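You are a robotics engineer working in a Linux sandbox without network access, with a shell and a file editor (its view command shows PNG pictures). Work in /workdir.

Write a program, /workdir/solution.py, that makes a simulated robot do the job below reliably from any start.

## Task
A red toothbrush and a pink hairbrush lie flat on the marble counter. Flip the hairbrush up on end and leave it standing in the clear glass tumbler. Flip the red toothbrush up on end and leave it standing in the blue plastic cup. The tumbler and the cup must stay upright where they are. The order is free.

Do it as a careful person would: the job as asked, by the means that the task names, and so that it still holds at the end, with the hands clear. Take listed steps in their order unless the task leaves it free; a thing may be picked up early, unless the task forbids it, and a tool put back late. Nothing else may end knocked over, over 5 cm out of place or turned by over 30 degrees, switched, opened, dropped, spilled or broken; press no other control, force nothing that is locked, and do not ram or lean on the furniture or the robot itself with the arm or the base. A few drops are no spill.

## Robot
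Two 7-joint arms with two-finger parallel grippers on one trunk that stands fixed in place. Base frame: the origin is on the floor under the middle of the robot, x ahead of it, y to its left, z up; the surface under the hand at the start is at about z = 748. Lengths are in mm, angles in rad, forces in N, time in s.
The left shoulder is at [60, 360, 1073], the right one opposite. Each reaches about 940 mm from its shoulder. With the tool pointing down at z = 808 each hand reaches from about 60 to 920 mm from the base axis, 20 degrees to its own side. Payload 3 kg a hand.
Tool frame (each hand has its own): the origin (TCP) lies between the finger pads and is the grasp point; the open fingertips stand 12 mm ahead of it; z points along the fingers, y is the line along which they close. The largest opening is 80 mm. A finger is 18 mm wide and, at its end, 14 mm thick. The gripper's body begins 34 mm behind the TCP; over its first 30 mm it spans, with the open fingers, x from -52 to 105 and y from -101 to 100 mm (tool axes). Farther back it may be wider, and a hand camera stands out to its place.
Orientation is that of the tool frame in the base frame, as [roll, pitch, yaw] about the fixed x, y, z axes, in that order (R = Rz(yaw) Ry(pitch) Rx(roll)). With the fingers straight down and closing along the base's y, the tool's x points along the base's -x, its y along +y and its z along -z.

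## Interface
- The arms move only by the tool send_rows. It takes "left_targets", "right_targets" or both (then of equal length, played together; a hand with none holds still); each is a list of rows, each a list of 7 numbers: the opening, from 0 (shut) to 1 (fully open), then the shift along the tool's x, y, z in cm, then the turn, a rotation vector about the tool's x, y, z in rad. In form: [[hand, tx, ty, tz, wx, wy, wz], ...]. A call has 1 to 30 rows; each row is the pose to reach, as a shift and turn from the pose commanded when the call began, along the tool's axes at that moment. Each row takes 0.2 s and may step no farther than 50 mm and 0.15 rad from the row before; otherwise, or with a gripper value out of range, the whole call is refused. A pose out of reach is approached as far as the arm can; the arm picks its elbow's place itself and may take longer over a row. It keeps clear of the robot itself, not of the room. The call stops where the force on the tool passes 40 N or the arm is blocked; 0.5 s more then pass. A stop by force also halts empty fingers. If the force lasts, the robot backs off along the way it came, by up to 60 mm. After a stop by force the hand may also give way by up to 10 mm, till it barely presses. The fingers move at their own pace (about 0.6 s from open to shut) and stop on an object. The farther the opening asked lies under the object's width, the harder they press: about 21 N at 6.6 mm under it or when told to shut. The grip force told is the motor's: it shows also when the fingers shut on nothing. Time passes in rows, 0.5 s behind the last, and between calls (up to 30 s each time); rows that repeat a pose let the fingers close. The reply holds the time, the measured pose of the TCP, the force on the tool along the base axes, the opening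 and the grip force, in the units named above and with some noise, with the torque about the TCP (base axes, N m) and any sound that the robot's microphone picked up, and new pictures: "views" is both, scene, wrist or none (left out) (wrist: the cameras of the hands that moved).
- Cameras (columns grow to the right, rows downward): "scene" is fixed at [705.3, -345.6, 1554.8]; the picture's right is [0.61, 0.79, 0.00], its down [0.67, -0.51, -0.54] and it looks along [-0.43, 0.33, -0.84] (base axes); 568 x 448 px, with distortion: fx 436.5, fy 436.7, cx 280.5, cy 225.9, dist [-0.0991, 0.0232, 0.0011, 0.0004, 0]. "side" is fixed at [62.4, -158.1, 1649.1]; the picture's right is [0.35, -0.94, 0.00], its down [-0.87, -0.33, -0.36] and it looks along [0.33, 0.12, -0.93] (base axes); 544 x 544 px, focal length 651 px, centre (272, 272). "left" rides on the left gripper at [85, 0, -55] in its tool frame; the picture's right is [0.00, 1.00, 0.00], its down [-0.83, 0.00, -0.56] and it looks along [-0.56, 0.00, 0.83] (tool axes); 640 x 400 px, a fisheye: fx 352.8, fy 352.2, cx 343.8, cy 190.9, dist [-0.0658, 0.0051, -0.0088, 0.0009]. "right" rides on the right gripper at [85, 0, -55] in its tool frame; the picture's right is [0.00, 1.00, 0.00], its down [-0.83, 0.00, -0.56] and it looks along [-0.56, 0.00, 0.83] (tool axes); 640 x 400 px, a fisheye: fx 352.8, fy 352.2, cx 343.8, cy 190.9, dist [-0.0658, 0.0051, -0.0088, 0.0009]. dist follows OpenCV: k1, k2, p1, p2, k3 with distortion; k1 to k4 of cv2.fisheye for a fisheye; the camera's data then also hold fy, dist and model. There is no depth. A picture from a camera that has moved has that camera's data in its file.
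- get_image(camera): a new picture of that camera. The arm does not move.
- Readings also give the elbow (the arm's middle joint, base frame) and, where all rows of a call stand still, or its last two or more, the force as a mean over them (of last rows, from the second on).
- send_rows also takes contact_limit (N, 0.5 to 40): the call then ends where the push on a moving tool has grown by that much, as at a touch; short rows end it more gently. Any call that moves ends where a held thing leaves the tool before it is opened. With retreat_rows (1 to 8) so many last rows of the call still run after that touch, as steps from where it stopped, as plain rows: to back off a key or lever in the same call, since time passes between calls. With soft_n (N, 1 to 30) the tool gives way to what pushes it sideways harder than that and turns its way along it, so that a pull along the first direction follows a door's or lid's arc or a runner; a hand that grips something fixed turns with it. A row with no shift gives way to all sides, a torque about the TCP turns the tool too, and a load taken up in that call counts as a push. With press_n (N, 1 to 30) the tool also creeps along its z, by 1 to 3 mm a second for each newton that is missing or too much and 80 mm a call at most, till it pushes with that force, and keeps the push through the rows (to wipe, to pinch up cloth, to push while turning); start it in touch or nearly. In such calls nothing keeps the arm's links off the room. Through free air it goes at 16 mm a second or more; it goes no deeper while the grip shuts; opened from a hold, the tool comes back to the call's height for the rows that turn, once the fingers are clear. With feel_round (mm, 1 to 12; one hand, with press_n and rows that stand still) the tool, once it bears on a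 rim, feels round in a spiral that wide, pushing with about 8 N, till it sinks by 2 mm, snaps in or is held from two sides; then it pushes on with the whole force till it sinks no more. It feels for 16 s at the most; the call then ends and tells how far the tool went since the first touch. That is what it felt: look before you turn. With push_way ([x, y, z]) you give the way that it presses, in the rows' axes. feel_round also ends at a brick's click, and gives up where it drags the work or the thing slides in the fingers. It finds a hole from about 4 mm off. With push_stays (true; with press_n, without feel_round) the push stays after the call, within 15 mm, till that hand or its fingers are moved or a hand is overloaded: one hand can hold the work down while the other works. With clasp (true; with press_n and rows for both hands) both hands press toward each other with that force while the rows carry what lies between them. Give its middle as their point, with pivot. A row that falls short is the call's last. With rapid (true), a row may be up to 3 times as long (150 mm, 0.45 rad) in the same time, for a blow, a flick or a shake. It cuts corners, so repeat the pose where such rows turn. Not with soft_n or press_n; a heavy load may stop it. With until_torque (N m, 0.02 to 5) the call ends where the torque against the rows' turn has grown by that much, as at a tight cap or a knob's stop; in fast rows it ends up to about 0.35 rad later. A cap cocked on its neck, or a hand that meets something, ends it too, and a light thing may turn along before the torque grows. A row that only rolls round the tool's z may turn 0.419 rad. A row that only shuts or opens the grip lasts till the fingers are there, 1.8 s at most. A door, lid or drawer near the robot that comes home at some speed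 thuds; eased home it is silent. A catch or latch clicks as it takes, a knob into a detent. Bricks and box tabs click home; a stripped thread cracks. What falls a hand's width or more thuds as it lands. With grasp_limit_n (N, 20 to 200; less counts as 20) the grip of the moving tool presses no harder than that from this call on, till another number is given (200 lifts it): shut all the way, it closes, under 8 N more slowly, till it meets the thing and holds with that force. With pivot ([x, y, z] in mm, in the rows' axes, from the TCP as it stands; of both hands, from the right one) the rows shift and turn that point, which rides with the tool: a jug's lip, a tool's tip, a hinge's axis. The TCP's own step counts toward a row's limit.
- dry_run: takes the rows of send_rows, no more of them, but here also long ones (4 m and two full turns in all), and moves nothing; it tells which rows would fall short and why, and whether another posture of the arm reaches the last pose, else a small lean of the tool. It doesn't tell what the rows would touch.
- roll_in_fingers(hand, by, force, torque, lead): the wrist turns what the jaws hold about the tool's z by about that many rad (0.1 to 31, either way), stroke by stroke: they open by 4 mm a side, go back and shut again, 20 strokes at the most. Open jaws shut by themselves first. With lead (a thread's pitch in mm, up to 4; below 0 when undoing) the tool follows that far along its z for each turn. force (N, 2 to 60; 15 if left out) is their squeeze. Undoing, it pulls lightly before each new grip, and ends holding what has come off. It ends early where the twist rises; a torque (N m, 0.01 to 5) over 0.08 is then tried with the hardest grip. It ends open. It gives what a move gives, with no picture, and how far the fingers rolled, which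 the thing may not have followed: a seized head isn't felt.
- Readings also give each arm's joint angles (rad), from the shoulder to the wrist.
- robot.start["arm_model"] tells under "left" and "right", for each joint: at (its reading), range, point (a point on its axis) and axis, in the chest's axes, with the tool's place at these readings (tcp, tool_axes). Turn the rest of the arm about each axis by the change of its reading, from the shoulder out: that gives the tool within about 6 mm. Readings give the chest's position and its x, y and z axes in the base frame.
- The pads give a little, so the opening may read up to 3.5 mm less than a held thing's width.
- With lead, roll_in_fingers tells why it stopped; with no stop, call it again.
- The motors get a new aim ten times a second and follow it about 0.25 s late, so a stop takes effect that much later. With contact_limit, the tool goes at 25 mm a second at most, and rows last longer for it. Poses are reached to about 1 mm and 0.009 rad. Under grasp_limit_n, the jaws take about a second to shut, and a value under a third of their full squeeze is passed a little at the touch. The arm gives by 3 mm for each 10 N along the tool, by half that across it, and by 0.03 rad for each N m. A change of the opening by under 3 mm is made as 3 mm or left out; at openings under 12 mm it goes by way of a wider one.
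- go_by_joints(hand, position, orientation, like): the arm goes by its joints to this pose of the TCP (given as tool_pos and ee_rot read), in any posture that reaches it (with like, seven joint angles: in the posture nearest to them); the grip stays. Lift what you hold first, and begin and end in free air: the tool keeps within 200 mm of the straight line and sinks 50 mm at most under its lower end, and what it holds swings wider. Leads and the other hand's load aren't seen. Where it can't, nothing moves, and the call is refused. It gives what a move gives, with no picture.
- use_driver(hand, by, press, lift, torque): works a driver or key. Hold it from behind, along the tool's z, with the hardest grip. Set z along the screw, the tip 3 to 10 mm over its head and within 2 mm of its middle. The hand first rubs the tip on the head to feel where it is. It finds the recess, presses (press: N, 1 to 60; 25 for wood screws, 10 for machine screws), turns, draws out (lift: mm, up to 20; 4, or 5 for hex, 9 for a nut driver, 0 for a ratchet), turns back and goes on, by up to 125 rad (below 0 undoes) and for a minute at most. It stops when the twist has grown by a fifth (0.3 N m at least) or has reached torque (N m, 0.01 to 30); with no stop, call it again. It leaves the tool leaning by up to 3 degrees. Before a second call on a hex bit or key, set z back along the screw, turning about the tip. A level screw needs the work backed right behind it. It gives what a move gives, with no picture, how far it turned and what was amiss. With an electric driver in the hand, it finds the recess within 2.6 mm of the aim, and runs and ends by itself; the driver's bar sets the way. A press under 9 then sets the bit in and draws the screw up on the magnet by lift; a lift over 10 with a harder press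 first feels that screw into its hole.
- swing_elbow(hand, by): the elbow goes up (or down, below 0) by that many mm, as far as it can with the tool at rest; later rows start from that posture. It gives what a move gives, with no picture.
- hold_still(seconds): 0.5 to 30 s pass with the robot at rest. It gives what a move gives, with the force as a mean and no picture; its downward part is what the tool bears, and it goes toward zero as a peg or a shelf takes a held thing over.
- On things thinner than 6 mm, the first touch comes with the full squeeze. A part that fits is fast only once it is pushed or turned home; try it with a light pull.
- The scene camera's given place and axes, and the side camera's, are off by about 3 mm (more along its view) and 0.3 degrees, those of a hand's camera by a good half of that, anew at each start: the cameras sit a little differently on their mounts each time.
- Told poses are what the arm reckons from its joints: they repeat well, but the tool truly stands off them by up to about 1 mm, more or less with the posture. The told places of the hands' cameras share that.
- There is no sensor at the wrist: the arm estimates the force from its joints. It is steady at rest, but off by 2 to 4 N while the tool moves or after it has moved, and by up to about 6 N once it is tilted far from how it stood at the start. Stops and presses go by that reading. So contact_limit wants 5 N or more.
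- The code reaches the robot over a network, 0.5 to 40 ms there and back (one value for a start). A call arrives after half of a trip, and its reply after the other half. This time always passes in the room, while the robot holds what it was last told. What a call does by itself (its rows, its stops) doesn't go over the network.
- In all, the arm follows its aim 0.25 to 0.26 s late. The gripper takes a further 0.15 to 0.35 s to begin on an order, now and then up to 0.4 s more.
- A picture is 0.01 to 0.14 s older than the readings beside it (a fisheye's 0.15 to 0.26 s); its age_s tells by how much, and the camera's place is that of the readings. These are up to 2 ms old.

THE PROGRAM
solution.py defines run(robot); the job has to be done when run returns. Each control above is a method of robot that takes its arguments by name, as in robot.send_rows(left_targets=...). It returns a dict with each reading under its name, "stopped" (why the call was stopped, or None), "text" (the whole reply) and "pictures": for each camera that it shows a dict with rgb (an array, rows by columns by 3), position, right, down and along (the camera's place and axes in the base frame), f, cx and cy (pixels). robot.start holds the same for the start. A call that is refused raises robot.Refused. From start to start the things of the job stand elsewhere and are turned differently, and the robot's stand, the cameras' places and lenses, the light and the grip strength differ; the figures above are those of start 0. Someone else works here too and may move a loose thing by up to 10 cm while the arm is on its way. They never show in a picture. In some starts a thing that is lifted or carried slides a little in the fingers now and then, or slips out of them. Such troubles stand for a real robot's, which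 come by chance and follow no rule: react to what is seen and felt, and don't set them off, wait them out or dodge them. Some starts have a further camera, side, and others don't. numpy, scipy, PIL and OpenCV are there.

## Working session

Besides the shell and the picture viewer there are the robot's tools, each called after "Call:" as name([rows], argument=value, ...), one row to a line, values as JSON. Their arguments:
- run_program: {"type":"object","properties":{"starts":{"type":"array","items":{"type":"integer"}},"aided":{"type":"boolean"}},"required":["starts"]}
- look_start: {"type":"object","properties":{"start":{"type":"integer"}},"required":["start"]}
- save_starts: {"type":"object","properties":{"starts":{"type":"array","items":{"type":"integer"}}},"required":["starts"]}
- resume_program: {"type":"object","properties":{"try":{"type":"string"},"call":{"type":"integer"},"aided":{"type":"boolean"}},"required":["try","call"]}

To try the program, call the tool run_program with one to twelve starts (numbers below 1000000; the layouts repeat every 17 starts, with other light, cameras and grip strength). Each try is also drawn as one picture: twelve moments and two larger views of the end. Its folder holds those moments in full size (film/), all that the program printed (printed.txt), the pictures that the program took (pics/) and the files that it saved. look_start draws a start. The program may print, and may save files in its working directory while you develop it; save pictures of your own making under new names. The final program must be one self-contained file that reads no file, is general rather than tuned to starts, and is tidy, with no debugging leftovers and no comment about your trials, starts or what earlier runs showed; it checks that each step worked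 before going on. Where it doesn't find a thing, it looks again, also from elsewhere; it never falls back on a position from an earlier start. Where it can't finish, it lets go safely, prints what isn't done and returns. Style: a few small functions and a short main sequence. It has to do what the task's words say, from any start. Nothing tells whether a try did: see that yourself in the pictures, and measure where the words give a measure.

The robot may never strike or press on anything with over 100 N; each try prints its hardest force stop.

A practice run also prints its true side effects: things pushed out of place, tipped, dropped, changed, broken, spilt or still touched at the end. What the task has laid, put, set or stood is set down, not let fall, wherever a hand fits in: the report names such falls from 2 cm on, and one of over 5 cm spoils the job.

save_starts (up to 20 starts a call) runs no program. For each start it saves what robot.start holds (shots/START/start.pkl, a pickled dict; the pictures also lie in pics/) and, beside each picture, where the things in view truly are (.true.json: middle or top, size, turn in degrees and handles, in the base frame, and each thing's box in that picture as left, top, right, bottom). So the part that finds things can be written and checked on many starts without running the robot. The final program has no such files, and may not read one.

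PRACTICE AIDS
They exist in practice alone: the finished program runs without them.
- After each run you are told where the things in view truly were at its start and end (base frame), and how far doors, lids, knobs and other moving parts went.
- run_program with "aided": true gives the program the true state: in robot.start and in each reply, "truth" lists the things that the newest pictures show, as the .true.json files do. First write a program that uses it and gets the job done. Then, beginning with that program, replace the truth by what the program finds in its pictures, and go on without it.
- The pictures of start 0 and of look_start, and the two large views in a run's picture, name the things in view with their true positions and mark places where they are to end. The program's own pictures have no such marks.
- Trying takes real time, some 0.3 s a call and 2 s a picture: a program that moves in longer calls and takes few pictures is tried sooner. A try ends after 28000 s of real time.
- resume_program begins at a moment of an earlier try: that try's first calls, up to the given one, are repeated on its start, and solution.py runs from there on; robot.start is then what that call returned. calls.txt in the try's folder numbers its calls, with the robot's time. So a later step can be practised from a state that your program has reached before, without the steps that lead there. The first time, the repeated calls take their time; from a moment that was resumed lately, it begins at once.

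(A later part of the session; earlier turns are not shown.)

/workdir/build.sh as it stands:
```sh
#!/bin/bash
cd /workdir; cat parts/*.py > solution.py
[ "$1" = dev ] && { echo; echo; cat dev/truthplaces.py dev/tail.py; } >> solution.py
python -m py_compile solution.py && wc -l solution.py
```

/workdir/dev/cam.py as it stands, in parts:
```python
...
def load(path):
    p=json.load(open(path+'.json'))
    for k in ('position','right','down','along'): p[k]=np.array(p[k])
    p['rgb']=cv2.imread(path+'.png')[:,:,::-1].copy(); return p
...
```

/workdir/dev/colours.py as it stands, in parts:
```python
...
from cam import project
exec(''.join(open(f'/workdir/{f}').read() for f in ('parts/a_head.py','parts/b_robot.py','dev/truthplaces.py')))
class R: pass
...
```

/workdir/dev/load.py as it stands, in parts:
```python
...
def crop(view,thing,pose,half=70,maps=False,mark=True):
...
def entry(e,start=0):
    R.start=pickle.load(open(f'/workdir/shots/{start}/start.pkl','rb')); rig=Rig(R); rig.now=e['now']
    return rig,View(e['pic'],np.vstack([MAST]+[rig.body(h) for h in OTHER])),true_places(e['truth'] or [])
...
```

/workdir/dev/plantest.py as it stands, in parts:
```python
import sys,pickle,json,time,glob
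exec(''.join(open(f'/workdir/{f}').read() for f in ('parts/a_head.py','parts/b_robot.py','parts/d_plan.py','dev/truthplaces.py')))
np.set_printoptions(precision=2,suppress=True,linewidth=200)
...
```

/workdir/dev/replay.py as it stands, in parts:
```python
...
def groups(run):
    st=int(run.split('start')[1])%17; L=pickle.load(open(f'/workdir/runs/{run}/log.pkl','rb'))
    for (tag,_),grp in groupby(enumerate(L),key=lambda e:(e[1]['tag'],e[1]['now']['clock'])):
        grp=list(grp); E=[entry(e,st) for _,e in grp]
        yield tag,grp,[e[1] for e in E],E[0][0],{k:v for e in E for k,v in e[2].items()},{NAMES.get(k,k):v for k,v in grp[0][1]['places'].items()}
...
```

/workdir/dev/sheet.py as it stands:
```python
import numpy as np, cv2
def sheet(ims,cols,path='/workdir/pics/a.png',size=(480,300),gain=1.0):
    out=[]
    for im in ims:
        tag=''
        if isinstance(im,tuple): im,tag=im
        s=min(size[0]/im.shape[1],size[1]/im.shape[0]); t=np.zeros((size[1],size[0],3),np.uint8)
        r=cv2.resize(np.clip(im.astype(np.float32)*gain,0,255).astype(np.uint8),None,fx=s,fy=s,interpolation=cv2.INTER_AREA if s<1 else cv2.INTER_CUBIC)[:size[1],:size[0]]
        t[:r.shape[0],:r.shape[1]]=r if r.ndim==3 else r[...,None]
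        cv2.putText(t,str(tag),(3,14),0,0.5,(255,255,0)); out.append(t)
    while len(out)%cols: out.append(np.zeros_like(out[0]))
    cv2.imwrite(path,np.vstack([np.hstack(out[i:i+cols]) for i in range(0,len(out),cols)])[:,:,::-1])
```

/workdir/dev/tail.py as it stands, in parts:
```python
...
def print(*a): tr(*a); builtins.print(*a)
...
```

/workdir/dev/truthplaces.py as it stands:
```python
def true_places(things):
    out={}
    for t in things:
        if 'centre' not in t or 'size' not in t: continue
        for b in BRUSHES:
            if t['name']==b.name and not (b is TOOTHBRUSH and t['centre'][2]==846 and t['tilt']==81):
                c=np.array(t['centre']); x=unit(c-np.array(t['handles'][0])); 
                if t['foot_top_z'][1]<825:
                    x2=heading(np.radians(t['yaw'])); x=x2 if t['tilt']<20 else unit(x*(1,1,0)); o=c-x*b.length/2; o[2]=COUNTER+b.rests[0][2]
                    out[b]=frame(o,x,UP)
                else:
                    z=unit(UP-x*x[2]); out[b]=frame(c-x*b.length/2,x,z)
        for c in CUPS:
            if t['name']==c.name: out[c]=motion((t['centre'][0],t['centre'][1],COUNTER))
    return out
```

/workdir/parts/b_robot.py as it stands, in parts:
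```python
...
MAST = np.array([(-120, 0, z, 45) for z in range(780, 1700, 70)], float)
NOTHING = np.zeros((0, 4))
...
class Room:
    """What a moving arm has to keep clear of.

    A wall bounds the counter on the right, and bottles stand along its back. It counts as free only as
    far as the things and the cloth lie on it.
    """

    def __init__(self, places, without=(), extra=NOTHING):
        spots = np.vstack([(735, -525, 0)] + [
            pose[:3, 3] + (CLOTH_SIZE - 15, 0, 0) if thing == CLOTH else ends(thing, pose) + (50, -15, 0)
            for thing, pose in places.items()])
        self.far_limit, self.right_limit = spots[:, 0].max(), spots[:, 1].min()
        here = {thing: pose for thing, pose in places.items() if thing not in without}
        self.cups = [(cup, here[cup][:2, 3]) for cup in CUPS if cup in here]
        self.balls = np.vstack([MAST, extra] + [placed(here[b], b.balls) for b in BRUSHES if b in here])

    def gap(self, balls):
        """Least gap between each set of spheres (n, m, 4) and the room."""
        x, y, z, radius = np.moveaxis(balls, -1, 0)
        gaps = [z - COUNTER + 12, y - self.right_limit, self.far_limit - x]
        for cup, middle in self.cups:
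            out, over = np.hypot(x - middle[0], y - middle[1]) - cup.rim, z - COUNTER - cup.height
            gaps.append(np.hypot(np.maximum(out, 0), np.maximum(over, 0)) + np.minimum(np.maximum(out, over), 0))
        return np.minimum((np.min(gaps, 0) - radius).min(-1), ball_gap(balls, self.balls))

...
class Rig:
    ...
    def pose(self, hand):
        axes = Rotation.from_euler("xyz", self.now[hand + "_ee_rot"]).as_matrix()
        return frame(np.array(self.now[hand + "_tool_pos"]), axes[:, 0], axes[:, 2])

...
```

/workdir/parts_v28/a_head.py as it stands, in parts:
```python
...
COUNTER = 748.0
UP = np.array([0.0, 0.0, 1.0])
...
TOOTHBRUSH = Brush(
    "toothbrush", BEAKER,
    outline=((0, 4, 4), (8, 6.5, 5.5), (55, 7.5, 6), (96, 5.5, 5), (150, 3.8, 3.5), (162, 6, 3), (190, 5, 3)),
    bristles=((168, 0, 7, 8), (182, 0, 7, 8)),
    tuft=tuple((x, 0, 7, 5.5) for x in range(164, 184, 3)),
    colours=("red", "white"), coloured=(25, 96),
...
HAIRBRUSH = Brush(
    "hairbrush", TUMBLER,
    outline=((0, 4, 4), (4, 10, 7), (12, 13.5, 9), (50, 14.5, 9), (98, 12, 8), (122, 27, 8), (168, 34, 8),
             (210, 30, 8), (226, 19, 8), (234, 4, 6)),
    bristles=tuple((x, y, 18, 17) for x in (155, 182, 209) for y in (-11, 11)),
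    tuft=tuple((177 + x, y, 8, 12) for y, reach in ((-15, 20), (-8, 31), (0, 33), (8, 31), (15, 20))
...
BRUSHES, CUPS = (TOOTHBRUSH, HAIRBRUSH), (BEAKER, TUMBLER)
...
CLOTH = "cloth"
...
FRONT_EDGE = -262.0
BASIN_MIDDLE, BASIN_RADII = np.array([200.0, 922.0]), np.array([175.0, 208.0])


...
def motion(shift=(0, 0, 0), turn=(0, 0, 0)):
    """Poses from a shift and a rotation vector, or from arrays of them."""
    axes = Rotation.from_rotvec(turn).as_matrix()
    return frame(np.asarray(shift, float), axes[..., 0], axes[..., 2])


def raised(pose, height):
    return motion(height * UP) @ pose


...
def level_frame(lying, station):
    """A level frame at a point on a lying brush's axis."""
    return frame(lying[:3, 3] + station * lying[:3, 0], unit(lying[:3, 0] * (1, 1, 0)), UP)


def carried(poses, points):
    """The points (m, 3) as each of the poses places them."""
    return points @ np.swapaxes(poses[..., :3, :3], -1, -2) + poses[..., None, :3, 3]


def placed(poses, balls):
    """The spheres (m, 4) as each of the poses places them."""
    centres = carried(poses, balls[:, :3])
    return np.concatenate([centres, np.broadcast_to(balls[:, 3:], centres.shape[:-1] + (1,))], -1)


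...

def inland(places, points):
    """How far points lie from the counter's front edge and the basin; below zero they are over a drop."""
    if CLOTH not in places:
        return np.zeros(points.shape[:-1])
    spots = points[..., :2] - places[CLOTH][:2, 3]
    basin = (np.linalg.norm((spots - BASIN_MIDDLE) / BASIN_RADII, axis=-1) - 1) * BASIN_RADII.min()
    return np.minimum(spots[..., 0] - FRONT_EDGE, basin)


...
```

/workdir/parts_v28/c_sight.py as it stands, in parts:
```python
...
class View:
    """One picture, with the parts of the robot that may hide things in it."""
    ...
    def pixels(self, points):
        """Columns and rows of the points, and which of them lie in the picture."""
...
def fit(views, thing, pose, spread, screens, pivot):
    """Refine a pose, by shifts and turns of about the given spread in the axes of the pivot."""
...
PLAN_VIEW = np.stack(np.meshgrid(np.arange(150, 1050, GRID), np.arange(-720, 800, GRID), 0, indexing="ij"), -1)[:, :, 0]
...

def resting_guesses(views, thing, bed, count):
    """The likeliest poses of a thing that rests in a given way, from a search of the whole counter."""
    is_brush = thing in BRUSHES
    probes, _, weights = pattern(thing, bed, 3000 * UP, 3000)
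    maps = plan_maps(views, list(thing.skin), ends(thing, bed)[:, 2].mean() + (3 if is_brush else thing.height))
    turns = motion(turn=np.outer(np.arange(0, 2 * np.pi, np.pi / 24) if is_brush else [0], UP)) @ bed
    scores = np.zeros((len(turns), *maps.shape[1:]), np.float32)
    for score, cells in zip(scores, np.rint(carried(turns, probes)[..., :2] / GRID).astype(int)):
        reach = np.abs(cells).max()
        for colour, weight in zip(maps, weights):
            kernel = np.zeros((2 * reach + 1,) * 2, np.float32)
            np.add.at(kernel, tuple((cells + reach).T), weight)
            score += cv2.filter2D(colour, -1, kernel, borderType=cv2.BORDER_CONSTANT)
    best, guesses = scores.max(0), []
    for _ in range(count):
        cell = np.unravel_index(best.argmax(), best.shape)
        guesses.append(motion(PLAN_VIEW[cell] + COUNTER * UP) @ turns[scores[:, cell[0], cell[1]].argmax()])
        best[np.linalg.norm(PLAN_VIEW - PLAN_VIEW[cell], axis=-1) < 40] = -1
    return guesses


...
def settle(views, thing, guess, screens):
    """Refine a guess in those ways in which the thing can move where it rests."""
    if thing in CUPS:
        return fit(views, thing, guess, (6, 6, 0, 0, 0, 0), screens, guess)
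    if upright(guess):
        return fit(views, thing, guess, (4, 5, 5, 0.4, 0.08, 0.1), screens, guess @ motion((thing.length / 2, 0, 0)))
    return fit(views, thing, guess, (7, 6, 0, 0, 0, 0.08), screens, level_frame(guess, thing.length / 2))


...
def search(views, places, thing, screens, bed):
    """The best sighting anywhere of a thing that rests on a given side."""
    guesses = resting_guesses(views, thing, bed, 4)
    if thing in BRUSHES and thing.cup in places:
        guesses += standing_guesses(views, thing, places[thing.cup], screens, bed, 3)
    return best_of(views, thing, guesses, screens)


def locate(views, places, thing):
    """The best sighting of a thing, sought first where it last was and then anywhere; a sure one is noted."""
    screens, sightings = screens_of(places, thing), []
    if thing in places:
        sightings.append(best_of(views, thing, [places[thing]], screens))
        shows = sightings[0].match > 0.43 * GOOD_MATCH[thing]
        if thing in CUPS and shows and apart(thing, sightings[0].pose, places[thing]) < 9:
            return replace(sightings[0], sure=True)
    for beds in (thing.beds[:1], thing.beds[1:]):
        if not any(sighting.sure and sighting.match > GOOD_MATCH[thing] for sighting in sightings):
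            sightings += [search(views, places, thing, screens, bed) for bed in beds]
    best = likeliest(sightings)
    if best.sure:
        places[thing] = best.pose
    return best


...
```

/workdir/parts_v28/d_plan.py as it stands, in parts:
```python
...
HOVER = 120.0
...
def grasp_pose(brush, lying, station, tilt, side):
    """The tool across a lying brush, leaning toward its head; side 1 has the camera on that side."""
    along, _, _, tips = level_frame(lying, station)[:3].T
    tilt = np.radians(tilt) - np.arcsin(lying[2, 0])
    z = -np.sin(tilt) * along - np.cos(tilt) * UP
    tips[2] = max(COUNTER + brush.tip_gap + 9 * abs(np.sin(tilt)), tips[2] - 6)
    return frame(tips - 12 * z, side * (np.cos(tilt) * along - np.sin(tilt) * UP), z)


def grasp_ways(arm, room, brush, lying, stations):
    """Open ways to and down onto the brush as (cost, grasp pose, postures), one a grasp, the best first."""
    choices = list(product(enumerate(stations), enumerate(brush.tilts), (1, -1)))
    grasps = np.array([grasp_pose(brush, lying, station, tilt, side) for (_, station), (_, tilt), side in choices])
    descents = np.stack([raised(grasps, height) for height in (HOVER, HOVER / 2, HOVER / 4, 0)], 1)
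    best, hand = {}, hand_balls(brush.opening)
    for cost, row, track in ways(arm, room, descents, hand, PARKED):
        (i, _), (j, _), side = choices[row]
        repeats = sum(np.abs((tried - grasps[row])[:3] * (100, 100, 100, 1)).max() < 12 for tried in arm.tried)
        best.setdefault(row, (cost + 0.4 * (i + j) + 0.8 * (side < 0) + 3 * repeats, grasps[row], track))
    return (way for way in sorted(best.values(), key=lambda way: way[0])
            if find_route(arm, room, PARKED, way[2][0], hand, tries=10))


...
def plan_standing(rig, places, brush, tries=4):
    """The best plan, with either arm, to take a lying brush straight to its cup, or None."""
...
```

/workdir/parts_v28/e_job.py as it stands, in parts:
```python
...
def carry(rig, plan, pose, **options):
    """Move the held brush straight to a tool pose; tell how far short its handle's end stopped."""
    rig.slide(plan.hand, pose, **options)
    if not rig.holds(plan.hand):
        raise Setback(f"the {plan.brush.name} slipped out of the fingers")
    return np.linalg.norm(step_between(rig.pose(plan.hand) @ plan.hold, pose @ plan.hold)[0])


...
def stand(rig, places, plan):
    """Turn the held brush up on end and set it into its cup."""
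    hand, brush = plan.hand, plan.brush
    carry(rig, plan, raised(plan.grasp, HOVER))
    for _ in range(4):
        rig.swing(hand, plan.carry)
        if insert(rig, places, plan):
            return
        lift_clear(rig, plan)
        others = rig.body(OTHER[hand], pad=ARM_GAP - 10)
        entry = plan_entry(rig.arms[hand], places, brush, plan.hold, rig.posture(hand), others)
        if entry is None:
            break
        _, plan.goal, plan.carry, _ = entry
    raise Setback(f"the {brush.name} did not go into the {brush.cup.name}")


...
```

View /tmp/tap.png

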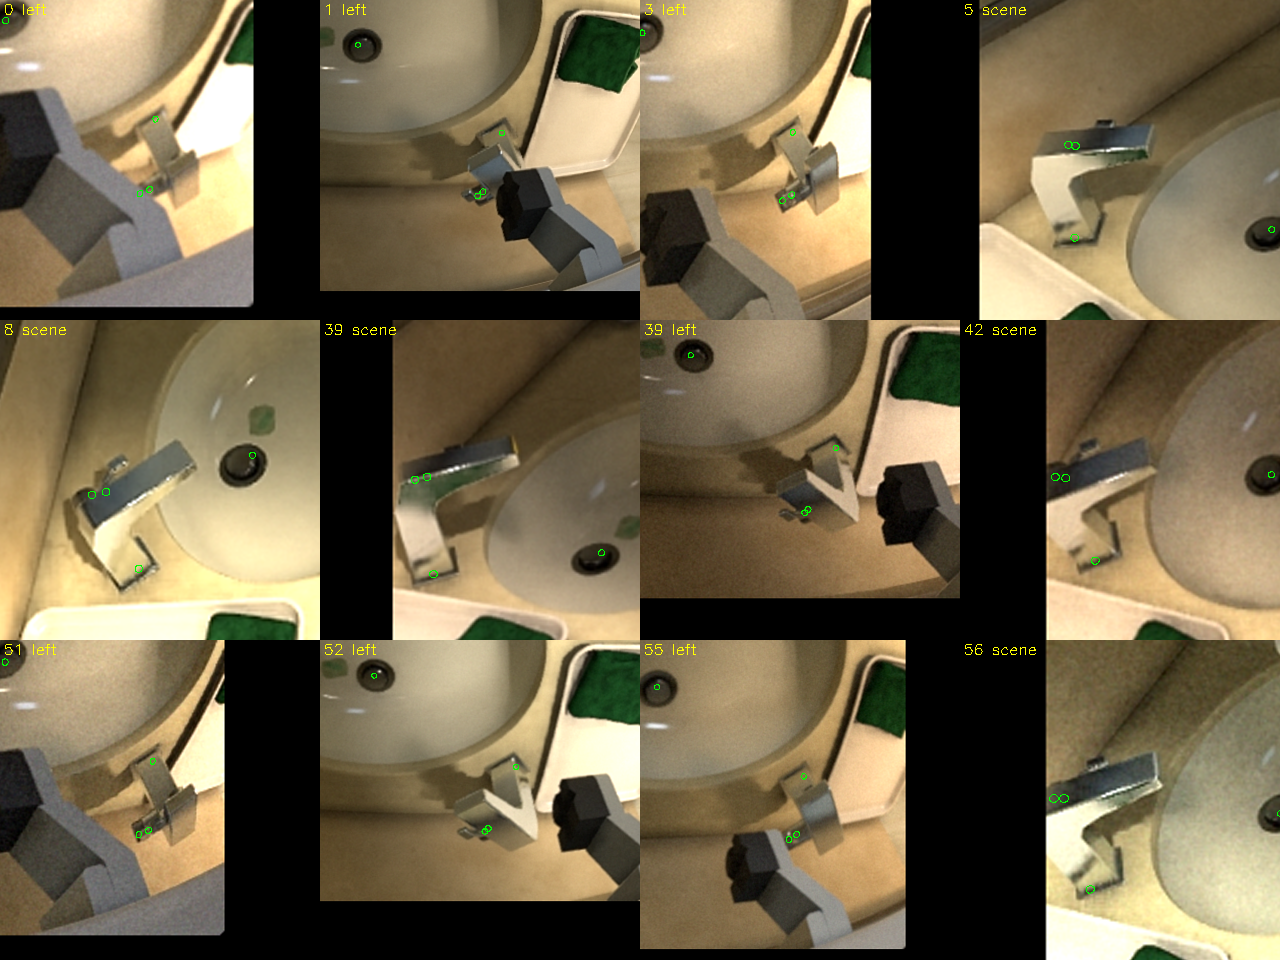

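```bash
cd /workdir && export OMP_NUM_THREADS=1 OPENBLAS_NUM_THREADS=1 && cat > /tmp/tri.py <<'E'
exec(open('/workdir/dev/load.py').read())
from scipy.optimize import least_squares
V={(i,cam):(p,c) for i,cam,p,c in pickle.load(open('/tmp/tapviews.pkl','rb'))}
def tri(obs):
    Vs={k:View(V[k][0],NOTHING) for k in obs}
    def res(X):
        out=[]
        for k,(a,b) in obs.items():
            p,c=V[k]; v=Vs[k]; mid=c+(330,1060,90); u,w,_=v.pixels(np.array([mid,c+X])); S=160/(190/np.linalg.norm(mid-v.origin)*p['f'])
            out+=[(u[1]-u[0])*S+160-a,(w[1]-w[0])*S+160-b]
        return np.array(out,float)
    r=least_squares(res,(330,1060,150),diff_step=1e-2); print(r.x.round(),r.fun.round())
tri({(5,'scene'):(190,140),(8,'scene'):(187,135),(39,'scene'):(195,132),(42,'scene'):(190,135),(39,'left'):(155,170),(52,'left'):(152,165),(1,'left'):(170,162)})
tri({(5,'scene'):(78,150),(8,'scene'):(85,195),(39,'scene'):(85,160),(39,'left'):(205,198),(52,'left'):(205,192)})
E
python /tmp/tri.py
```

```text
[ 285. 1046.  131.] [-4. -1.  4. -5. -1. -4. -4.  4.  0. -6.  2.  0. -5. -2.]
[ 383. 1117.  119.] [ 0.  2.  8.  2. -5.  3. -3.  3. -3.  8.]
```

```bash
cd /workdir && cat dev/simjob.py; ls shots | wc -l; cat runs/026_start106/calls.txt | sed -n 95,135p | cut -c1-150
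```

```text
"""Whole job on the planner alone, with things scattered at random."""
exec(open('/workdir/dev/load.py').read())
CORNER={i:(x,y) for i,(x,y) in enumerate([(462,-579),(462,-579),(462,-529),(512,-529),(462,-529),(462,-579),(462,-529),(512,-529),(462,-529),(462,-529),(562,-629),(462,-529),(512,-529),(562,-529),(712,-579),(712,-679),(662,-529)])}
class Fake(Rig):
    def put(s,h,q):
        T=s.arms[h].tool_poses(q[None])[0]; s.now=dict(s.now); s.now[h+'_joint angles']=q; s.now[h+'_tool_pos']=T[:3,3]; s.now[h+'_ee_rot']=Rotation.from_matrix(T[:3,:3]).as_euler('xyz')
    def swing(s,h,route): s.put(h,route[-1])
    def grip(s,h,o): s.opening[h]=o; s.now=dict(s.now); s.now[h+'_width']=o
def scatter(pl,rng):
    for t in CUPS+BRUSHES:
        if rng.random()>(0.7 if t in BRUSHES else 0.3): continue
        for _ in range(100):
            m=motion(ends(t,pl[t]).mean(0)); d=heading(np.array(rng.uniform(0,7)))*rng.uniform(30,130 if t is TOOTHBRUSH else 100)
            p=m@motion(d,UP*rng.normal(0,0.5))@np.linalg.inv(m)@pl[t]
            B=placed(raised(p,12),t.balls) if t in BRUSHES else placed(p,np.array([[0,0,45,42.]]))
            c=pl[CLOTH][:3,3]; e=ends(t,p)
            if Room(pl,[t]).gap(B)>2 and inland(pl,e.mean(0))>(45 if t in CUPS else 25) and e[:,1].min()>c[1]+30 and e[:,0].max()<c[0]+230: pl[t]=p; break
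def scenario(seed):
    i=seed%17; _,pl=shot(i); rig=Fake(R); pl[CLOTH]=motion((CORNER[i][0]+6,CORNER[i][1]+3,COUNTER)); rng=np.random.default_rng(seed)
    if seed>=17: scatter(pl,rng)
    return rig,pl,rng
def job(seed):
    rig,pl,rng=scenario(seed); out=[]; t0=time.time()
    try:
        park(rig,{})
        for k in range(6):
            park(rig,pl)
            if all(stands(pl,b) for b in BRUSHES): break
            p=next_plan(rig,pl,[])
            if p is None: out.append('NONE '+','.join(b.name for b in BRUSHES if not stands(pl,b))); break
            b=p.brush; w=''; rig.grip(p.hand,b.opening); travel(rig,pl,OTHER[p.hand],ALOFT); travel(rig,pl,p.hand,p.above)
            if p.carry:
                post_watcher(rig,pl,p); o=OTHER[p.hand]
                w='NOWATCH' if np.allclose(rig.posture(o),ALOFT) else 'w%.0f'%np.linalg.norm((rig.pose(o)@CAMERA)[:3,3]-pl[b.cup][:3,3]-150*UP)
                mid=ends(b,rig.arms[p.hand].tool_poses(passed([p.above,*p.carry]))@p.hold).mean(1); w+=' in%.0f n%d'%(inland(pl,mid).min(),len(mid))
            out.append('%s %s %s %.1f %s'%(b.name[0],p.hand[0],'stand' if p.carry else 'SHIFT',p.cost,w))
            rig.put(p.hand,p.sweep[-1])
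            pl[b]=standing_pose(b,pl[b.cup],p.toward+rng.normal(0,0.15),np.radians(b.repose),b.heel+5,0) if p.carry else p.goal
    except Setback as e: out.append('SETBACK %s'%e)
    print(seed,'t%.0f'%(time.time()-t0),' | '.join(out),flush=True)
if __name__=='__main__':
    for s in sys.argv[1:]: job(int(s))
57
95 151.0 s go_by_joints
96 153.1 s go_by_joints
97 153.2 s get_image
98 153.2 s get_image
99 153.2 s get_image
100 153.3 s get_image
101 168.9 s go_by_joints
102 168.9 s get_image
103 170.8 s go_by_joints
104 186.0 s send_rows
105 187.3 s go_by_joints
106 189.4 s go_by_joints
107 191.4 s go_by_joints
108 193.4 s go_by_joints
109 195.7 s go_by_joints
110 195.7 s get_image
111 197.3 s send_rows
112 198.8 s send_rows
113 201.1 s send_rows
114 201.2 s get_image
115 201.2 s get_image
116 209.9 s go_by_joints
117 211.9 s go_by_joints
118 214.1 s go_by_joints
119 216.1 s go_by_joints
120 216.1 s get_image
121 216.2 s get_image
122 216.2 s get_image
123 216.3 s get_image
124 230.6 s go_by_joints
125 230.6 s get_image
126 232.4 s go_by_joints
127 247.2 s send_rows
128 248.5 s go_by_joints
129 250.5 s go_by_joints
130 252.5 s go_by_joints
131 254.5 s go_by_joints
132 257.0 s go_by_joints
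133 259.1 s go_by_joints
134 259.1 s get_image
135 260.7 s send_rows
```

```bash
cd /workdir && export OMP_NUM_THREADS=1 OPENBLAS_NUM_THREADS=1 && (python dev/simjob.py $(seq 0 8) $(seq 17 30) > /tmp/a.txt & python dev/simjob.py $(seq 9 16) $(seq 31 44) > /tmp/b.txt; wait); cat /tmp/a.txt /tmp/b.txt | sort -n
```

```text
0 t10 h r stand 7.1 w598 in189 n19 | t l SHIFT 5.4  | t l stand 10.7 w612 in77 n34
1 t9 t r stand 8.9 w337 in54 n22 | h r stand 6.9 w453 in119 n19
2 t8 h r stand 7.0 w330 in66 n23 | t l stand 8.4 w341 in78 n17
3 t10 t l stand 8.8 w459 in125 n37 | h r SHIFT 5.5  | h l stand 7.0 w335 in66 n13
4 t5 t l stand 8.8 w612 in128 n26 | h l stand 9.4 w333 in96 n16
5 t7 t r stand 9.6 w336 in150 n26 | h l stand 7.2 w333 in27 n22
6 t8 t l stand 9.3 w611 in137 n17 | h r stand 7.0 w451 in86 n22
7 t8 t l stand 9.6 w457 in48 n33 | h r stand 7.9 NOWATCH in30 n49
8 t5 t l stand 10.2 w603 in34 n40 | h l stand 9.5 w335 in74 n22
9 t7 t r stand 8.8 w455 in57 n30 | h l stand 8.8 w335 in120 n21
10 t9 t l stand 10.7 w612 in72 n27 | h r stand 7.5 w451 in112 n22
11 t13 h r stand 7.4 w602 in66 n23 | t r SHIFT 6.0  | t r stand 9.0 w603 in120 n25
12 t7 t r stand 10.7 w458 in128 n33 | h l stand 8.1 w333 in12 n15
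13 t5 t r stand 9.0 w337 in93 n28 | h l stand 7.7 w451 in96 n30
14 t6 t l stand 10.7 w462 in69 n18 | h l stand 7.2 w449 in64 n23
15 t7 t l stand 8.7 w458 in127 n21 | h l stand 7.6 w333 in36 n28
16 t5 t r stand 11.0 w337 in66 n41 | h l stand 7.2 w331 in46 n24
17 t6 t l stand 9.7 w462 in27 n32 | h r stand 7.4 w599 in168 n26
18 t6 t l stand 10.4 w337 in42 n36 | h r stand 6.9 w453 in88 n19
19 t8 t l stand 10.8 w458 in159 n20 | h r stand 7.0 w330 in66 n23
20 t8 t l stand 9.3 w459 in93 n38 | h r stand 7.1 w330 in49 n26
21 t5 t l stand 8.8 w612 in128 n26 | h r stand 7.8 w601 in54 n34
22 t8 t r stand 9.6 w336 in150 n26 | h l stand 7.1 w333 in34 n21
23 t8 t l stand 9.9 w461 in176 n17 | h r stand 7.3 w449 in81 n21
24 t6 t l stand 10.6 w611 in86 n27 | h r stand 9.0 NOWATCH in76 n35
25 t7 t l stand 9.6 w458 in33 n36 | h l stand 9.3 w336 in47 n26
26 t5 t l stand 9.2 w611 in61 n19 | h l stand 9.4 w336 in80 n22
27 t9 t l stand 10.1 w612 in117 n19 | h r stand 7.5 w451 in112 n22
28 t13 h l stand 7.6 w449 in44 n33 | t l SHIFT 5.6  | t r stand 9.0 w603 in120 n25
29 t6 t l stand 10.2 w337 in137 n23 | h l stand 8.1 w333 in12 n15
30 t5 t r stand 8.4 w336 in73 n24 | h l stand 7.5 w451 in52 n28
31 t9 h l stand 7.2 w449 in94 n21 | t l SHIFT 5.3  | t l stand 8.6 w462 in114 n21
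32 t8 t l stand 8.4 w341 in123 n22 | h l stand 7.6 w333 in36 n28
33 t6 t r stand 11.0 w337 in66 n41 | h l stand 7.2 w333 in49 n27
34 t10 h r stand 7.1 w598 in189 n19 | t l SHIFT 5.4  | t l stand 10.9 w461 in77 n36
35 t9 t r stand 8.9 w337 in54 n22 | h r stand 6.9 w453 in119 n19
36 t9 h r stand 7.1 w336 in110 n26 | t l stand 8.6 w337 in80 n15
37 t11 t l stand 8.6 w459 in131 n33 | h r SHIFT 5.5  | h l stand 7.0 w335 in66 n13
38 t7 t l stand 8.6 w458 in186 n25 | h l stand 11.1 w335 in52 n52
39 t7 t l stand 9.4 w457 in104 n31 | h l stand 7.5 w333 in36 n24
40 t8 t l stand 9.3 w611 in137 n17 | h r stand 7.0 w451 in86 n24
41 t7 t r stand 9.1 w458 in149 n29 | h r stand 7.6 NOWATCH in118 n28
42 t5 t l stand 10.2 w603 in34 n40 | h l stand 7.8 w334 in97 n25
43 t8 t l stand 9.3 w610 in63 n27 | h l stand 7.9 w336 in50 n23
44 t6 t r stand 9.3 w337 in119 n27 | h l stand 10.2 w333 in87 n22
```

```bash
cd /workdir && diff -r parts parts_v28 && cmp solution.py solution_v28.txt && echo same; sed -n 76,96p runs/026_start106/calls.txt; ls runs/023_start1 runs/023_start3 runs/023_start8; grep -n "LANDED" runs/02[3-5]*/trace.txt | cut -c1-260
```

```text
same
76 112.1 s go_by_joints
77 113.8 s go_by_joints
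78 116.2 s go_by_joints
79 118.3 s go_by_joints
80 118.4 s get_image
81 122.2 s send_rows
82 122.2 s get_image
83 123.2 s send_rows
84 125.7 s send_rows
85 127.6 s send_rows
86 130.1 s send_rows
87 132.0 s go_by_joints
88 133.1 s send_rows
89 135.4 s send_rows
90 137.0 s send_rows
91 139.3 s send_rows
92 139.3 s get_image
93 139.3 s get_image
94 148.8 s go_by_joints
95 151.0 s go_by_joints
96 153.1 s go_by_joints
runs/023_start1:
calls.txt
film
film.png
gj.pkl
log.pkl
pics
printed.txt
solution.py
trace.txt

runs/023_start3:
calls.txt
film
film.png
gj.pkl
log.pkl
pics
printed.txt
solution.py
trace.txt

runs/023_start8:
calls.txt
film
film.png
gj.pkl
log.pkl
pics
printed.txt
solution.py
trace.txt
runs/023_start1/trace.txt:28:  99.2 LANDED {'name': 'hairbrush', 'centre': [417.0, 232.0, 768.0], 'size': [234.0, 68.0, 40.0], 'yaw': -105.0, 'tilt': 179, 'foot_top_z': [745.0, 790.0], 'handles': [[436.0, 301.0, 777.0]]}
runs/023_start1/trace.txt:42: 152.0 LANDED {'name': 'hairbrush', 'centre': [721.0, 355.0, 636.0], 'size': [234.0, 68.0, 40.0], 'yaw': 122.0, 'tilt': 2, 'foot_top_z': [612.0, 661.0], 'handles': [[758.0, 296.0, 623.0]]}
runs/023_start3/trace.txt:40: 137.8 LANDED {'name': 'hairbrush', 'centre': [226.0, 69.0, 69.0], 'size': [234.0, 68.0, 40.0], 'yaw': -131.0, 'tilt': 89, 'foot_top_z': [-11.0, 148.0], 'handles': [[276.0, 110.0, 39.0]]}
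runs/023_start61/trace.txt:81: 284.5 LANDED {'name': 'hairbrush', 'centre': [452.0, 251.0, 768.0], 'size': [234.0, 68.0, 40.0], 'yaw': -136.0, 'tilt': 3, 'foot_top_z': [746.0, 790.0], 'handles': [[503.0, 300.0, 757.0]]}
runs/023_start61/trace.txt:98: 335.1 LANDED {'name': 'hairbrush', 'centre': [405.0, 296.0, 768.0], 'size': [234.0, 68.0, 40.0], 'yaw': -136.0, 'tilt': 3, 'foot_top_z': [746.0, 790.0], 'handles': [[455.0, 345.0, 757.0]]}
runs/023_start61/trace.txt:112: 389.3 LANDED {'name': 'hairbrush', 'centre': [387.0, 418.0, 769.0], 'size': [234.0, 68.0, 40.0], 'yaw': -159.0, 'tilt': 116, 'foot_top_z': [716.0, 822.0], 'handles': [[449.0, 453.0, 766.0]]}
runs/023_start61/trace.txt:129: 449.9 LANDED {'name': 'hairbrush', 'centre': [390.0, 448.0, 768.0], 'size': [234.0, 68.0, 40.0], 'yaw': 171.0, 'tilt': 3, 'foot_top_z': [746.0, 790.0], 'handles': [[459.0, 437.0, 757.0]]}
runs/023_start8/trace.txt:28: 120.5 LANDED {'name': 'hairbrush', 'centre': [324.0, 582.0, 768.0], 'size': [234.0, 68.0, 40.0], 'yaw': -118.0, 'tilt': 3, 'foot_top_z': [746.0, 790.0], 'handles': [[358.0, 644.0, 757.0]]}
runs/023_start8/trace.txt:42: 177.1 LANDED {'name': 'hairbrush', 'centre': [251.0, 621.0, 768.0], 'size': [234.0, 68.0, 40.0], 'yaw': -145.0, 'tilt': 3, 'foot_top_z': [746.0, 790.0], 'handles': [[308.0, 661.0, 757.0]]}
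runs/023_start8/trace.txt:56: 236.7 LANDED {'name': 'hairbrush', 'centre': [87.0, 864.0, 20.0], 'size': [234.0, 68.0, 40.0], 'yaw': -127.0, 'tilt': 3, 'foot_top_z': [-2.0, 42.0], 'handles': [[129.0, 920.0, 9.0]]}
```

```bash
cd /workdir && export OMP_NUM_THREADS=1 OPENBLAS_NUM_THREADS=1 && cat > /tmp/b1.py <<'E'
exec(open('/workdir/dev/replay.py').read().split("if __name__")[0])
for run in ('026_start106','023_start1'):
    L=pickle.load(open(f'/workdir/runs/{run}/log.pkl','rb')); n=0
    for k,e in enumerate(L):
        T=[t for t in (e['truth'] or []) if t['name']=='hairbrush']
        if T and T[0]['centre'][2]<740:
            n+=1
            if n<12: print(run,k,e['tag'],e['cam'],'%.0f'%e['now']['clock'],np.round(e['pic']['position']),{a:b for a,b in T[0].items() if a not in('name','size')} if n==1 else '', e['places'].get('cloth',np.eye(4))[:2,3])
E
python /tmp/b1.py
```

```text
026_start106 30 let_go left 139 [ 408.  152. 1257.] {'centre': [677.0, 397.0, 641.0], 'yaw': 26.0, 'tilt': 7, 'foot_top_z': [607.0, 675.0], 'handles': [[613.0, 366.0, 638.0]]} [ 468. -525.]
026_start106 31 let_go right 139 [ 446. -308. 1058.]  [ 468. -525.]
026_start106 32 survey left 153 [ 278.  361. 1280.]  [ 468. -525.]
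026_start106 33 survey right 153 [ 278. -361. 1281.]  [ 468. -525.]
026_start106 34 survey scene 153 [ 215.  733. 1562.]  [ 468. -525.]
026_start106 35 survey side 153 [ 689.  282. 2109.]  [ 468. -525.]
026_start106 36 survey left 169 [ 462.  388. 1096.]  [ 468. -525.]
026_start106 37 pick left 196 [659. 393. 955.]  [ 468. -525.]
026_start106 38 let_go left 201 [ 660.  393. 1125.]  [ 468. -525.]
026_start106 39 let_go right 201 [ 417. -259. 1136.]  [ 468. -525.]
026_start106 40 survey left 216 [ 278.  361. 1280.]  [ 468. -525.]
023_start1 30 let_go left 156 [ 656.   85. 1309.] {'centre': [721.0, 355.0, 636.0], 'yaw': 122.0, 'tilt': 2, 'foot_top_z': [612.0, 661.0], 'handles': [[758.0, 296.0, 623.0]]} [ 468. -576.]
023_start1 31 let_go right 156 [ 390.  130. 1113.]  [ 468. -576.]
023_start1 32 survey left 176 [ 279.  361. 1280.]  [ 468. -576.]
023_start1 33 survey right 176 [ 278. -361. 1281.]  [ 468. -576.]
023_start1 34 survey scene 176 [ 201.  773. 1425.]  [ 468. -576.]
023_start1 35 survey side 176 [  68.  -41. 1721.]  [ 468. -576.]
023_start1 36 survey left 187 [ 290.  367. 1096.]  [ 468. -576.]
023_start1 37 survey right 201 [ 330.  -78. 1098.]  [ 468. -576.]
023_start1 38 survey left 217 [ 469.  322. 1097.]  [ 468. -576.]
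023_start1 39 survey right 233 [ 511. -351. 1097.]  [ 468. -576.]
023_start1 40 survey left 251 [ 530.  170. 1097.]  [ 468. -576.]
```

```bash
cd /workdir && export OMP_NUM_THREADS=1 OPENBLAS_NUM_THREADS=1 && cat > /tmp/b2.py <<'E'
exec(open('/workdir/dev/load.py').read())
rows=[]
for run,ks,c in (('026_start106',(32,34,35,36,37),(677,397,641)),('023_start1',(32,34,35,38,40),(721,355,636))):
    L=pickle.load(open(f'/workdir/runs/{run}/log.pkl','rb')); a=[];b=[]
    for k in ks:
        rig,v,_=entry(L[k]); pose=motion(np.array(c)-(117,0,0))
        a.append(crop(v,HAIRBRUSH,pose,half=220,mark=False)); b.append(crop(v,HAIRBRUSH,pose,half=220,maps=True,mark=False))
    rows+=[np.hstack(a),np.hstack(b)]
cv2.imwrite('/tmp/b.png',np.vstack(rows)[...,::-1])
E
python /tmp/b2.py
```

```text
(no output)
```

View /tmp/b.png

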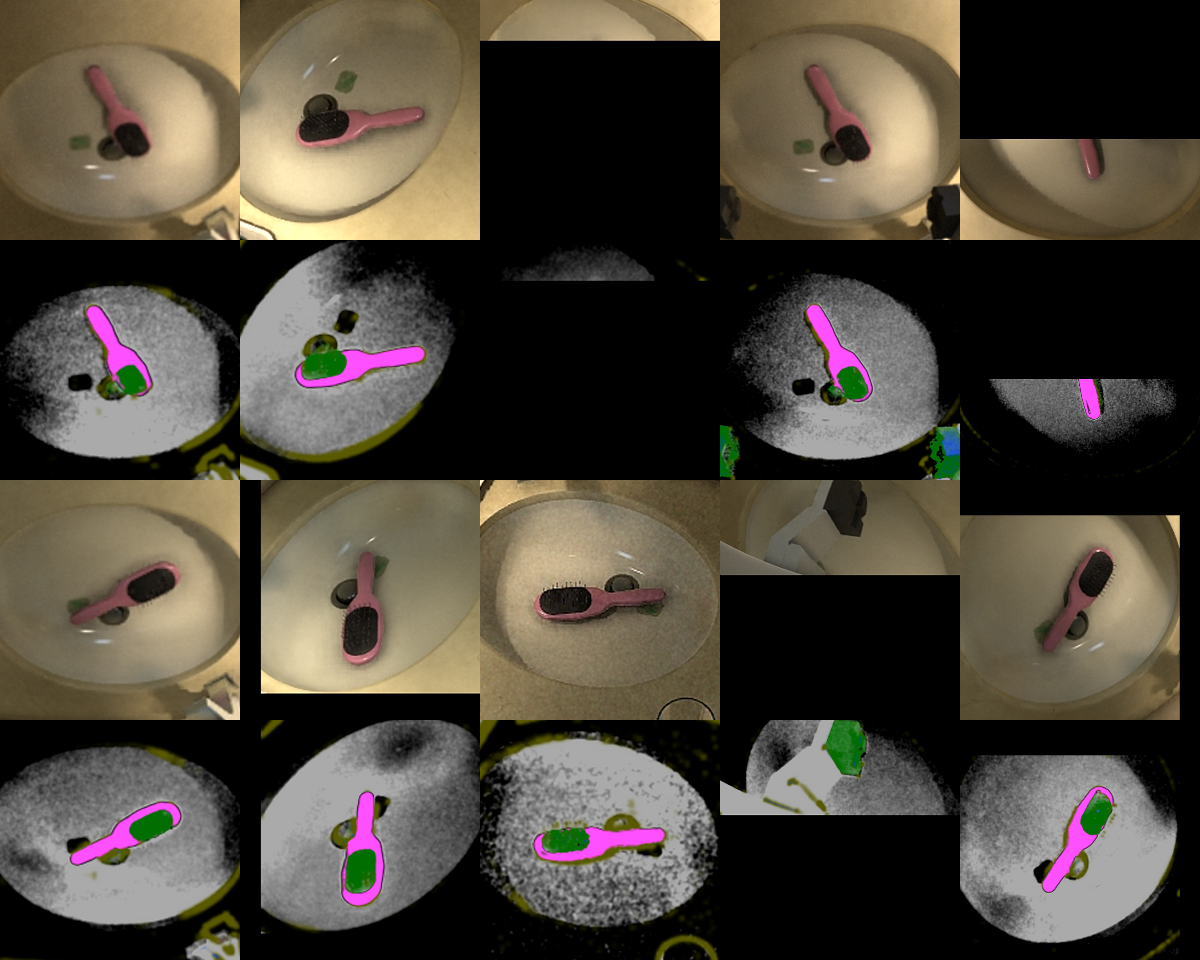

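```bash
cd /workdir && python - <<'E'
def sub(p,a,b):
    s=open(p).read(); assert s.count(a)==1,(p,a,s.count(a)); open(p,'w').write(s.replace(a,b))
A,B,C,D,E=['parts/'+n for n in ('a_head.py','b_robot.py','c_sight.py','d_plan.py','e_job.py')]
sub(A,'''BASIN_MIDDLE, BASIN_RADII = np.array([200.0, 922.0]), np.array([175.0, 208.0])
''','''BASIN_MIDDLE, BASIN_RADII, BASIN_DEPTH = np.array([200.0, 922.0]), np.array([175.0, 208.0]), 135.0
TAP = np.array([(285, 1046, 125, 45), (330, 1078, 122, 45), (380, 1106, 110, 65), (375, 1116, 40, 55)], float)
''')
sub(A,'''def inland(places, points):
    """How far points lie from the counter's front edge and the basin; below zero they are over a drop."""
    if CLOTH not in places:
        return np.zeros(points.shape[:-1])
    spots = points[..., :2] - places[CLOTH][:2, 3]
    basin = (np.linalg.norm((spots - BASIN_MIDDLE) / BASIN_RADII, axis=-1) - 1) * BASIN_RADII.min()
    return np.minimum(spots[..., 0] - FRONT_EDGE, basin)
''','''def off_basin(places, points):
    """How far points lie from the basin's middle, seen from above; its rim is at 1."""
    if CLOTH not in places:
        return np.ones(points.shape[:-1])
    return np.linalg.norm((points[..., :2] - places[CLOTH][:2, 3] - BASIN_MIDDLE) / BASIN_RADII, axis=-1)


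def inland(places, points):
    """How far points lie from the counter's front edge and the basin; below zero they are over a drop."""
    edge = places[CLOTH][0, 3] + FRONT_EDGE if CLOTH in places else 0
    return np.minimum(points[..., 0] - edge, (off_basin(places, points) - 1) * BASIN_RADII.min())


def sunk(pose):
    """The basin's depth for a pose down in it, else zero."""
    return BASIN_DEPTH if pose[2, 3] < COUNTER - 20 else 0.0
''')
sub(B,'''    far as the things and the cloth lie on it.
''','''    far as the things and the cloth lie on it, and the basin only while a brush lies in it.
''')
sub(B,'''            for thing, pose in places.items()])
        self.far_limit, self.right_limit = spots[:, 0].max(), spots[:, 1].min()
        here = {thing: pose for thing, pose in places.items() if thing not in without}
        self.cups = [(cup, here[cup][:2, 3]) for cup in CUPS if cup in here]
        self.balls = np.vstack([MAST, extra] + [placed(here[b], b.balls) for b in BRUSHES if b in here])
''','''            for thing, pose in places.items() if not sunk(pose)])
        self.far_limit, self.right_limit = spots[:, 0].max(), spots[:, 1].min()
        self.places, self.basin_open = places, any(map(sunk, places.values()))
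        here = {thing: pose for thing, pose in places.items() if thing not in without}
        self.cups = [(cup, here[cup][:2, 3]) for cup in CUPS if cup in here]
        shapes = {CLOTH: TAP, TOOTHBRUSH: TOOTHBRUSH.balls, HAIRBRUSH: HAIRBRUSH.balls}
        self.balls = np.vstack([MAST, extra] + [placed(here[key], shapes[key]) for key in shapes if key in here])
''')
sub(B,'''        gaps = [z - COUNTER + 12, y - self.right_limit, self.far_limit - x]
''','''        gaps = [np.minimum(z - COUNTER + 12, self.far_limit - x), y - self.right_limit]
        if self.basin_open:
            bowl = np.cbrt(off_basin(self.places, balls) ** 3 + np.maximum((COUNTER - z) / BASIN_DEPTH, 0) ** 3)
            gaps[0] = np.maximum(gaps[0], (1 - bowl) * BASIN_DEPTH + 12)
''')
sub(C,'''def resting_guesses(views, thing, bed, count):
    """The likeliest poses of a thing that rests in a given way, from a search of the whole counter."""
''','''def resting_guesses(views, places, thing, bed, count):
    """The likeliest poses of a thing that rests in a given way, from a search of the whole counter or basin."""
    level = COUNTER * UP
''')
s=open(C).read(); s=s.replace("    level = COUNTER * UP\n",""); open(C,'w').write(s)
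sub(C,'''    best, guesses = scores.max(0), []
''','''    borne = (off_basin(places, PLAN_VIEW) < 0.8) == (bed[2, 3] < 0)
    best, guesses = np.where(borne, scores.max(0), -1), []
''')
sub(C,'''resting_guesses(views, thing, bed, 4)''','''resting_guesses(views, places, thing, bed, 4)''')
sub(C,'''    return fit(views, thing, guess, (7, 6, 0, 0, 0, 0.08), screens, level_frame(guess, thing.length / 2))
''','''    spread = (7, 6, 10, 0.25, 0.1, 0.08) if sunk(guess) else (7, 6, 0, 0, 0, 0.08)
    return fit(views, thing, guess, spread, screens, level_frame(guess, thing.length / 2))
''')
sub(C,'''    for beds in (thing.beds[:1], thing.beds[1:]):
''','''    in_basin = [raised(bed, 10 - BASIN_DEPTH) for bed in thing.beds if thing in BRUSHES]
    for beds in (thing.beds[:1], thing.beds[1:], in_basin):
''')
sub(D,'''max(COUNTER + brush.tip_gap''','''max(COUNTER - sunk(lying) + brush.tip_gap''')
sub(D,'''    descents = np.stack([raised(grasps, height) for height in (HOVER, HOVER / 2, HOVER / 4, 0)], 1)
''','''    descents = np.stack([raised(grasps, share * (HOVER + sunk(lying))) for share in (1, 0.5, 0.25, 0)], 1)
''')
sub(E,'''    carry(rig, plan, raised(plan.grasp, HOVER))
''','''    carry(rig, plan, raised(plan.grasp, HOVER + sunk(plan.grasp)))
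''')
E
export OMP_NUM_THREADS=1 OPENBLAS_NUM_THREADS=1; cat > /tmp/b3.py <<'E'
exec(open('/workdir/dev/replay.py').read().split("if __name__")[0])
rows=[]
for run in sys.argv[1:]:
    n=0
    for tag,grp,views,rig,pl,places in groups(run):
        T=[t for _,e in grp for t in (e['truth'] or []) if t['name']=='hairbrush']
        if tag!='survey' or len(views)<3 or not T or T[0]['centre'][2]>740: continue
        t0=time.time(); s=locate(views,places,HAIRBRUSH); t=T[0]
        print(run,len(views),'sure',s.sure,'m%.2f e%.2f'%(s.match,s.evidence),'t%.0f'%(time.time()-t0),'centre',carried(s.pose,np.array([[117,0,11.]]))[0].round(),t['centre'],'handle',carried(s.pose,np.array([[47,0,0.]]))[0].round(),t['handles'],'x',s.pose[:3,0],'roll %.0f'%np.degrees(np.arctan2(*s.pose[2,1:3])),t['tilt'])
        p=plan_standing(rig,places,HAIRBRUSH)
        if p: H=np.linalg.inv(p.hold); print('  plan',p.hand,'%.1f d%.0f tilt %.0f side %d'%(p.cost,H[0,3],np.degrees(np.arcsin(-H[0,2])),np.sign(H[0,0])),p.grasp[:3,3])
        else: print('  no plan')
        n+=1
        if n==2: break
E
python /tmp/b3.py 026_start106 023_start1
```

```text
026_start106 4 sure True m0.78 e0.22 t22 centre [681. 397. 642.] [677.0, 397.0, 641.0] handle [617. 367. 639.] [[613.0, 366.0, 638.0]] x [ 0.9   0.42 -0.11] roll -1 7
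  plan left 13.1 d135 tilt -8 side 1 [696.74 404.18 634.8 ]
026_start106 4 sure True m0.79 e0.23 t22 centre [682. 397. 639.] [677.0, 397.0, 641.0] handle [618. 367. 637.] [[613.0, 366.0, 638.0]] x [ 0.9   0.41 -0.12] roll -0 7
  plan left 13.9 d135 tilt -8 side 1 [698.28 403.63 631.95]
023_start1 4 sure True m0.79 e0.28 t24 centre [720. 358. 640.] [721.0, 355.0, 636.0] handle [755. 299. 624.] [[758.0, 296.0, 623.0]] x [-0.54  0.84  0.08] roll 11 2
  plan left 15.1 d134 tilt -8 side 1 [708.46 371.3  636.29]
```

```bash
cd /workdir && ./build.sh dev; grep -n " 15[0-9]\.[0-9] s" runs/023_start1/calls.txt
```

```text
1317 solution.py
89:89 150.2 s send_rows
90:90 152.0 s send_rows
91:91 152.0 s get_image
92:92 153.5 s send_rows
93:93 155.6 s send_rows
94:94 155.6 s get_image
95:95 155.7 s get_image
```

Call:
resume_program(try="026_start106", call=93, aided=true)

```text
start 106: the program ran to its end; ended at 281 s after 75 calls; force stops 0; side effects: none; picture: runs/029_start106/film.png
truly, at the start (base frame, mm): hairbrush middle [335.0, 391.0, 768.0], turned 84.0 degrees; tumbler top [296.0, -56.0, 760.0], turned 38.0 degrees; toothbrush middle [334.0, -291.0, 756.0], turned 165.0 degrees; beaker top [434.0, -102.0, 752.0], turned 39.0 degrees; plastic cup middle [434.0, -102.0, 798.0], turned 39.0 degrees; tumbler middle [296.0, -56.0, 794.0], turned 38.0 degrees; blue cloth middle [609.0, -384.0, 749.0], its own corners [[462.0, -529.0, 749.0], [743.0, -531.0, 749.0], [751.0, -248.0, 749.0], [469.0, -245.0, 749.0]], 100% lying open; top vanity drawer middle [498.0, -233.0, 653.0], slid to 0.0 (shut 0.0, open 575.0); bar of soap middle [785.0, -150.0, 772.0], turned -81.0 degrees; soap dish middle [785.0, -150.0, 760.0], turned -85.0 degrees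; tap lever middle [848.0, 547.0, 844.0], turned to -0.0 degrees (shut 0.0, open 40.0); sponge middle [798.0, -287.0, 764.0]; tap temperature dial middle [867.0, 546.0, 836.0], turned to 0.0 degrees (shut 0.0, open 90.0); soap pump bottle pump middle [897.0, -11.0, 906.0], slid to -0.0 (shut 0.0, open 13.0); pop-up drain stopper middle [770.0, 387.0, 614.0], slid to -0.0 (shut 0.0, open 10.0)
truly, at the end (base frame, mm): hairbrush middle [325.0, -56.0, 865.0], turned 0.0 degrees; tumbler top [296.0, -56.0, 760.0], turned 38.0 degrees; toothbrush middle [420.0, -113.0, 838.0], turned -142.0 degrees; beaker top [434.0, -102.0, 752.0], turned 39.0 degrees; socket switch middle [620.0, -535.0, 1147.0], turned to -7.0 degrees (shut -7.0, open 7.0)
truly, parts that move: top vanity drawer slides from 0 (shut) to 575 (open) mm: 0 at the start, 0 to 0 on the way, 0 at the end; tap lever turns from 0 (shut) to 40 (open) degrees: -0 at the start, -0 to -0 on the way, -0 at the end; tap temperature dial turns from 0 (shut) to 90 (open) degrees: 0 at the start, 0 to 0 on the way, 0 at the end; soap pump bottle pump slides from 0 (shut) to 13 (open) mm: -0 at the start, -0 to -0 on the way, -0 at the end; pop-up drain stopper slides from 0 (shut) to 10 (open) mm: -0 at the start, -0 to -0 on the way, -0 at the end; socket switch turns from -7 (shut) to 7 (open) degrees: -7 at the start, -7 to -7 on the way, -7 at the end; spray bottle trigger turns from 0 (shut) to 20 (open) degrees: -0 at the start, -0 to -0 on the way, -0 at the end
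resumed; keys ['chest position', 'chest axes', 'taken', 'truth', 'pictures', 'arm_model']
Setback: the hairbrush slipped out of the fingers.
Done: the toothbrush stands in the plastic cup.
Done: the hairbrush stands in the tumbler.
```

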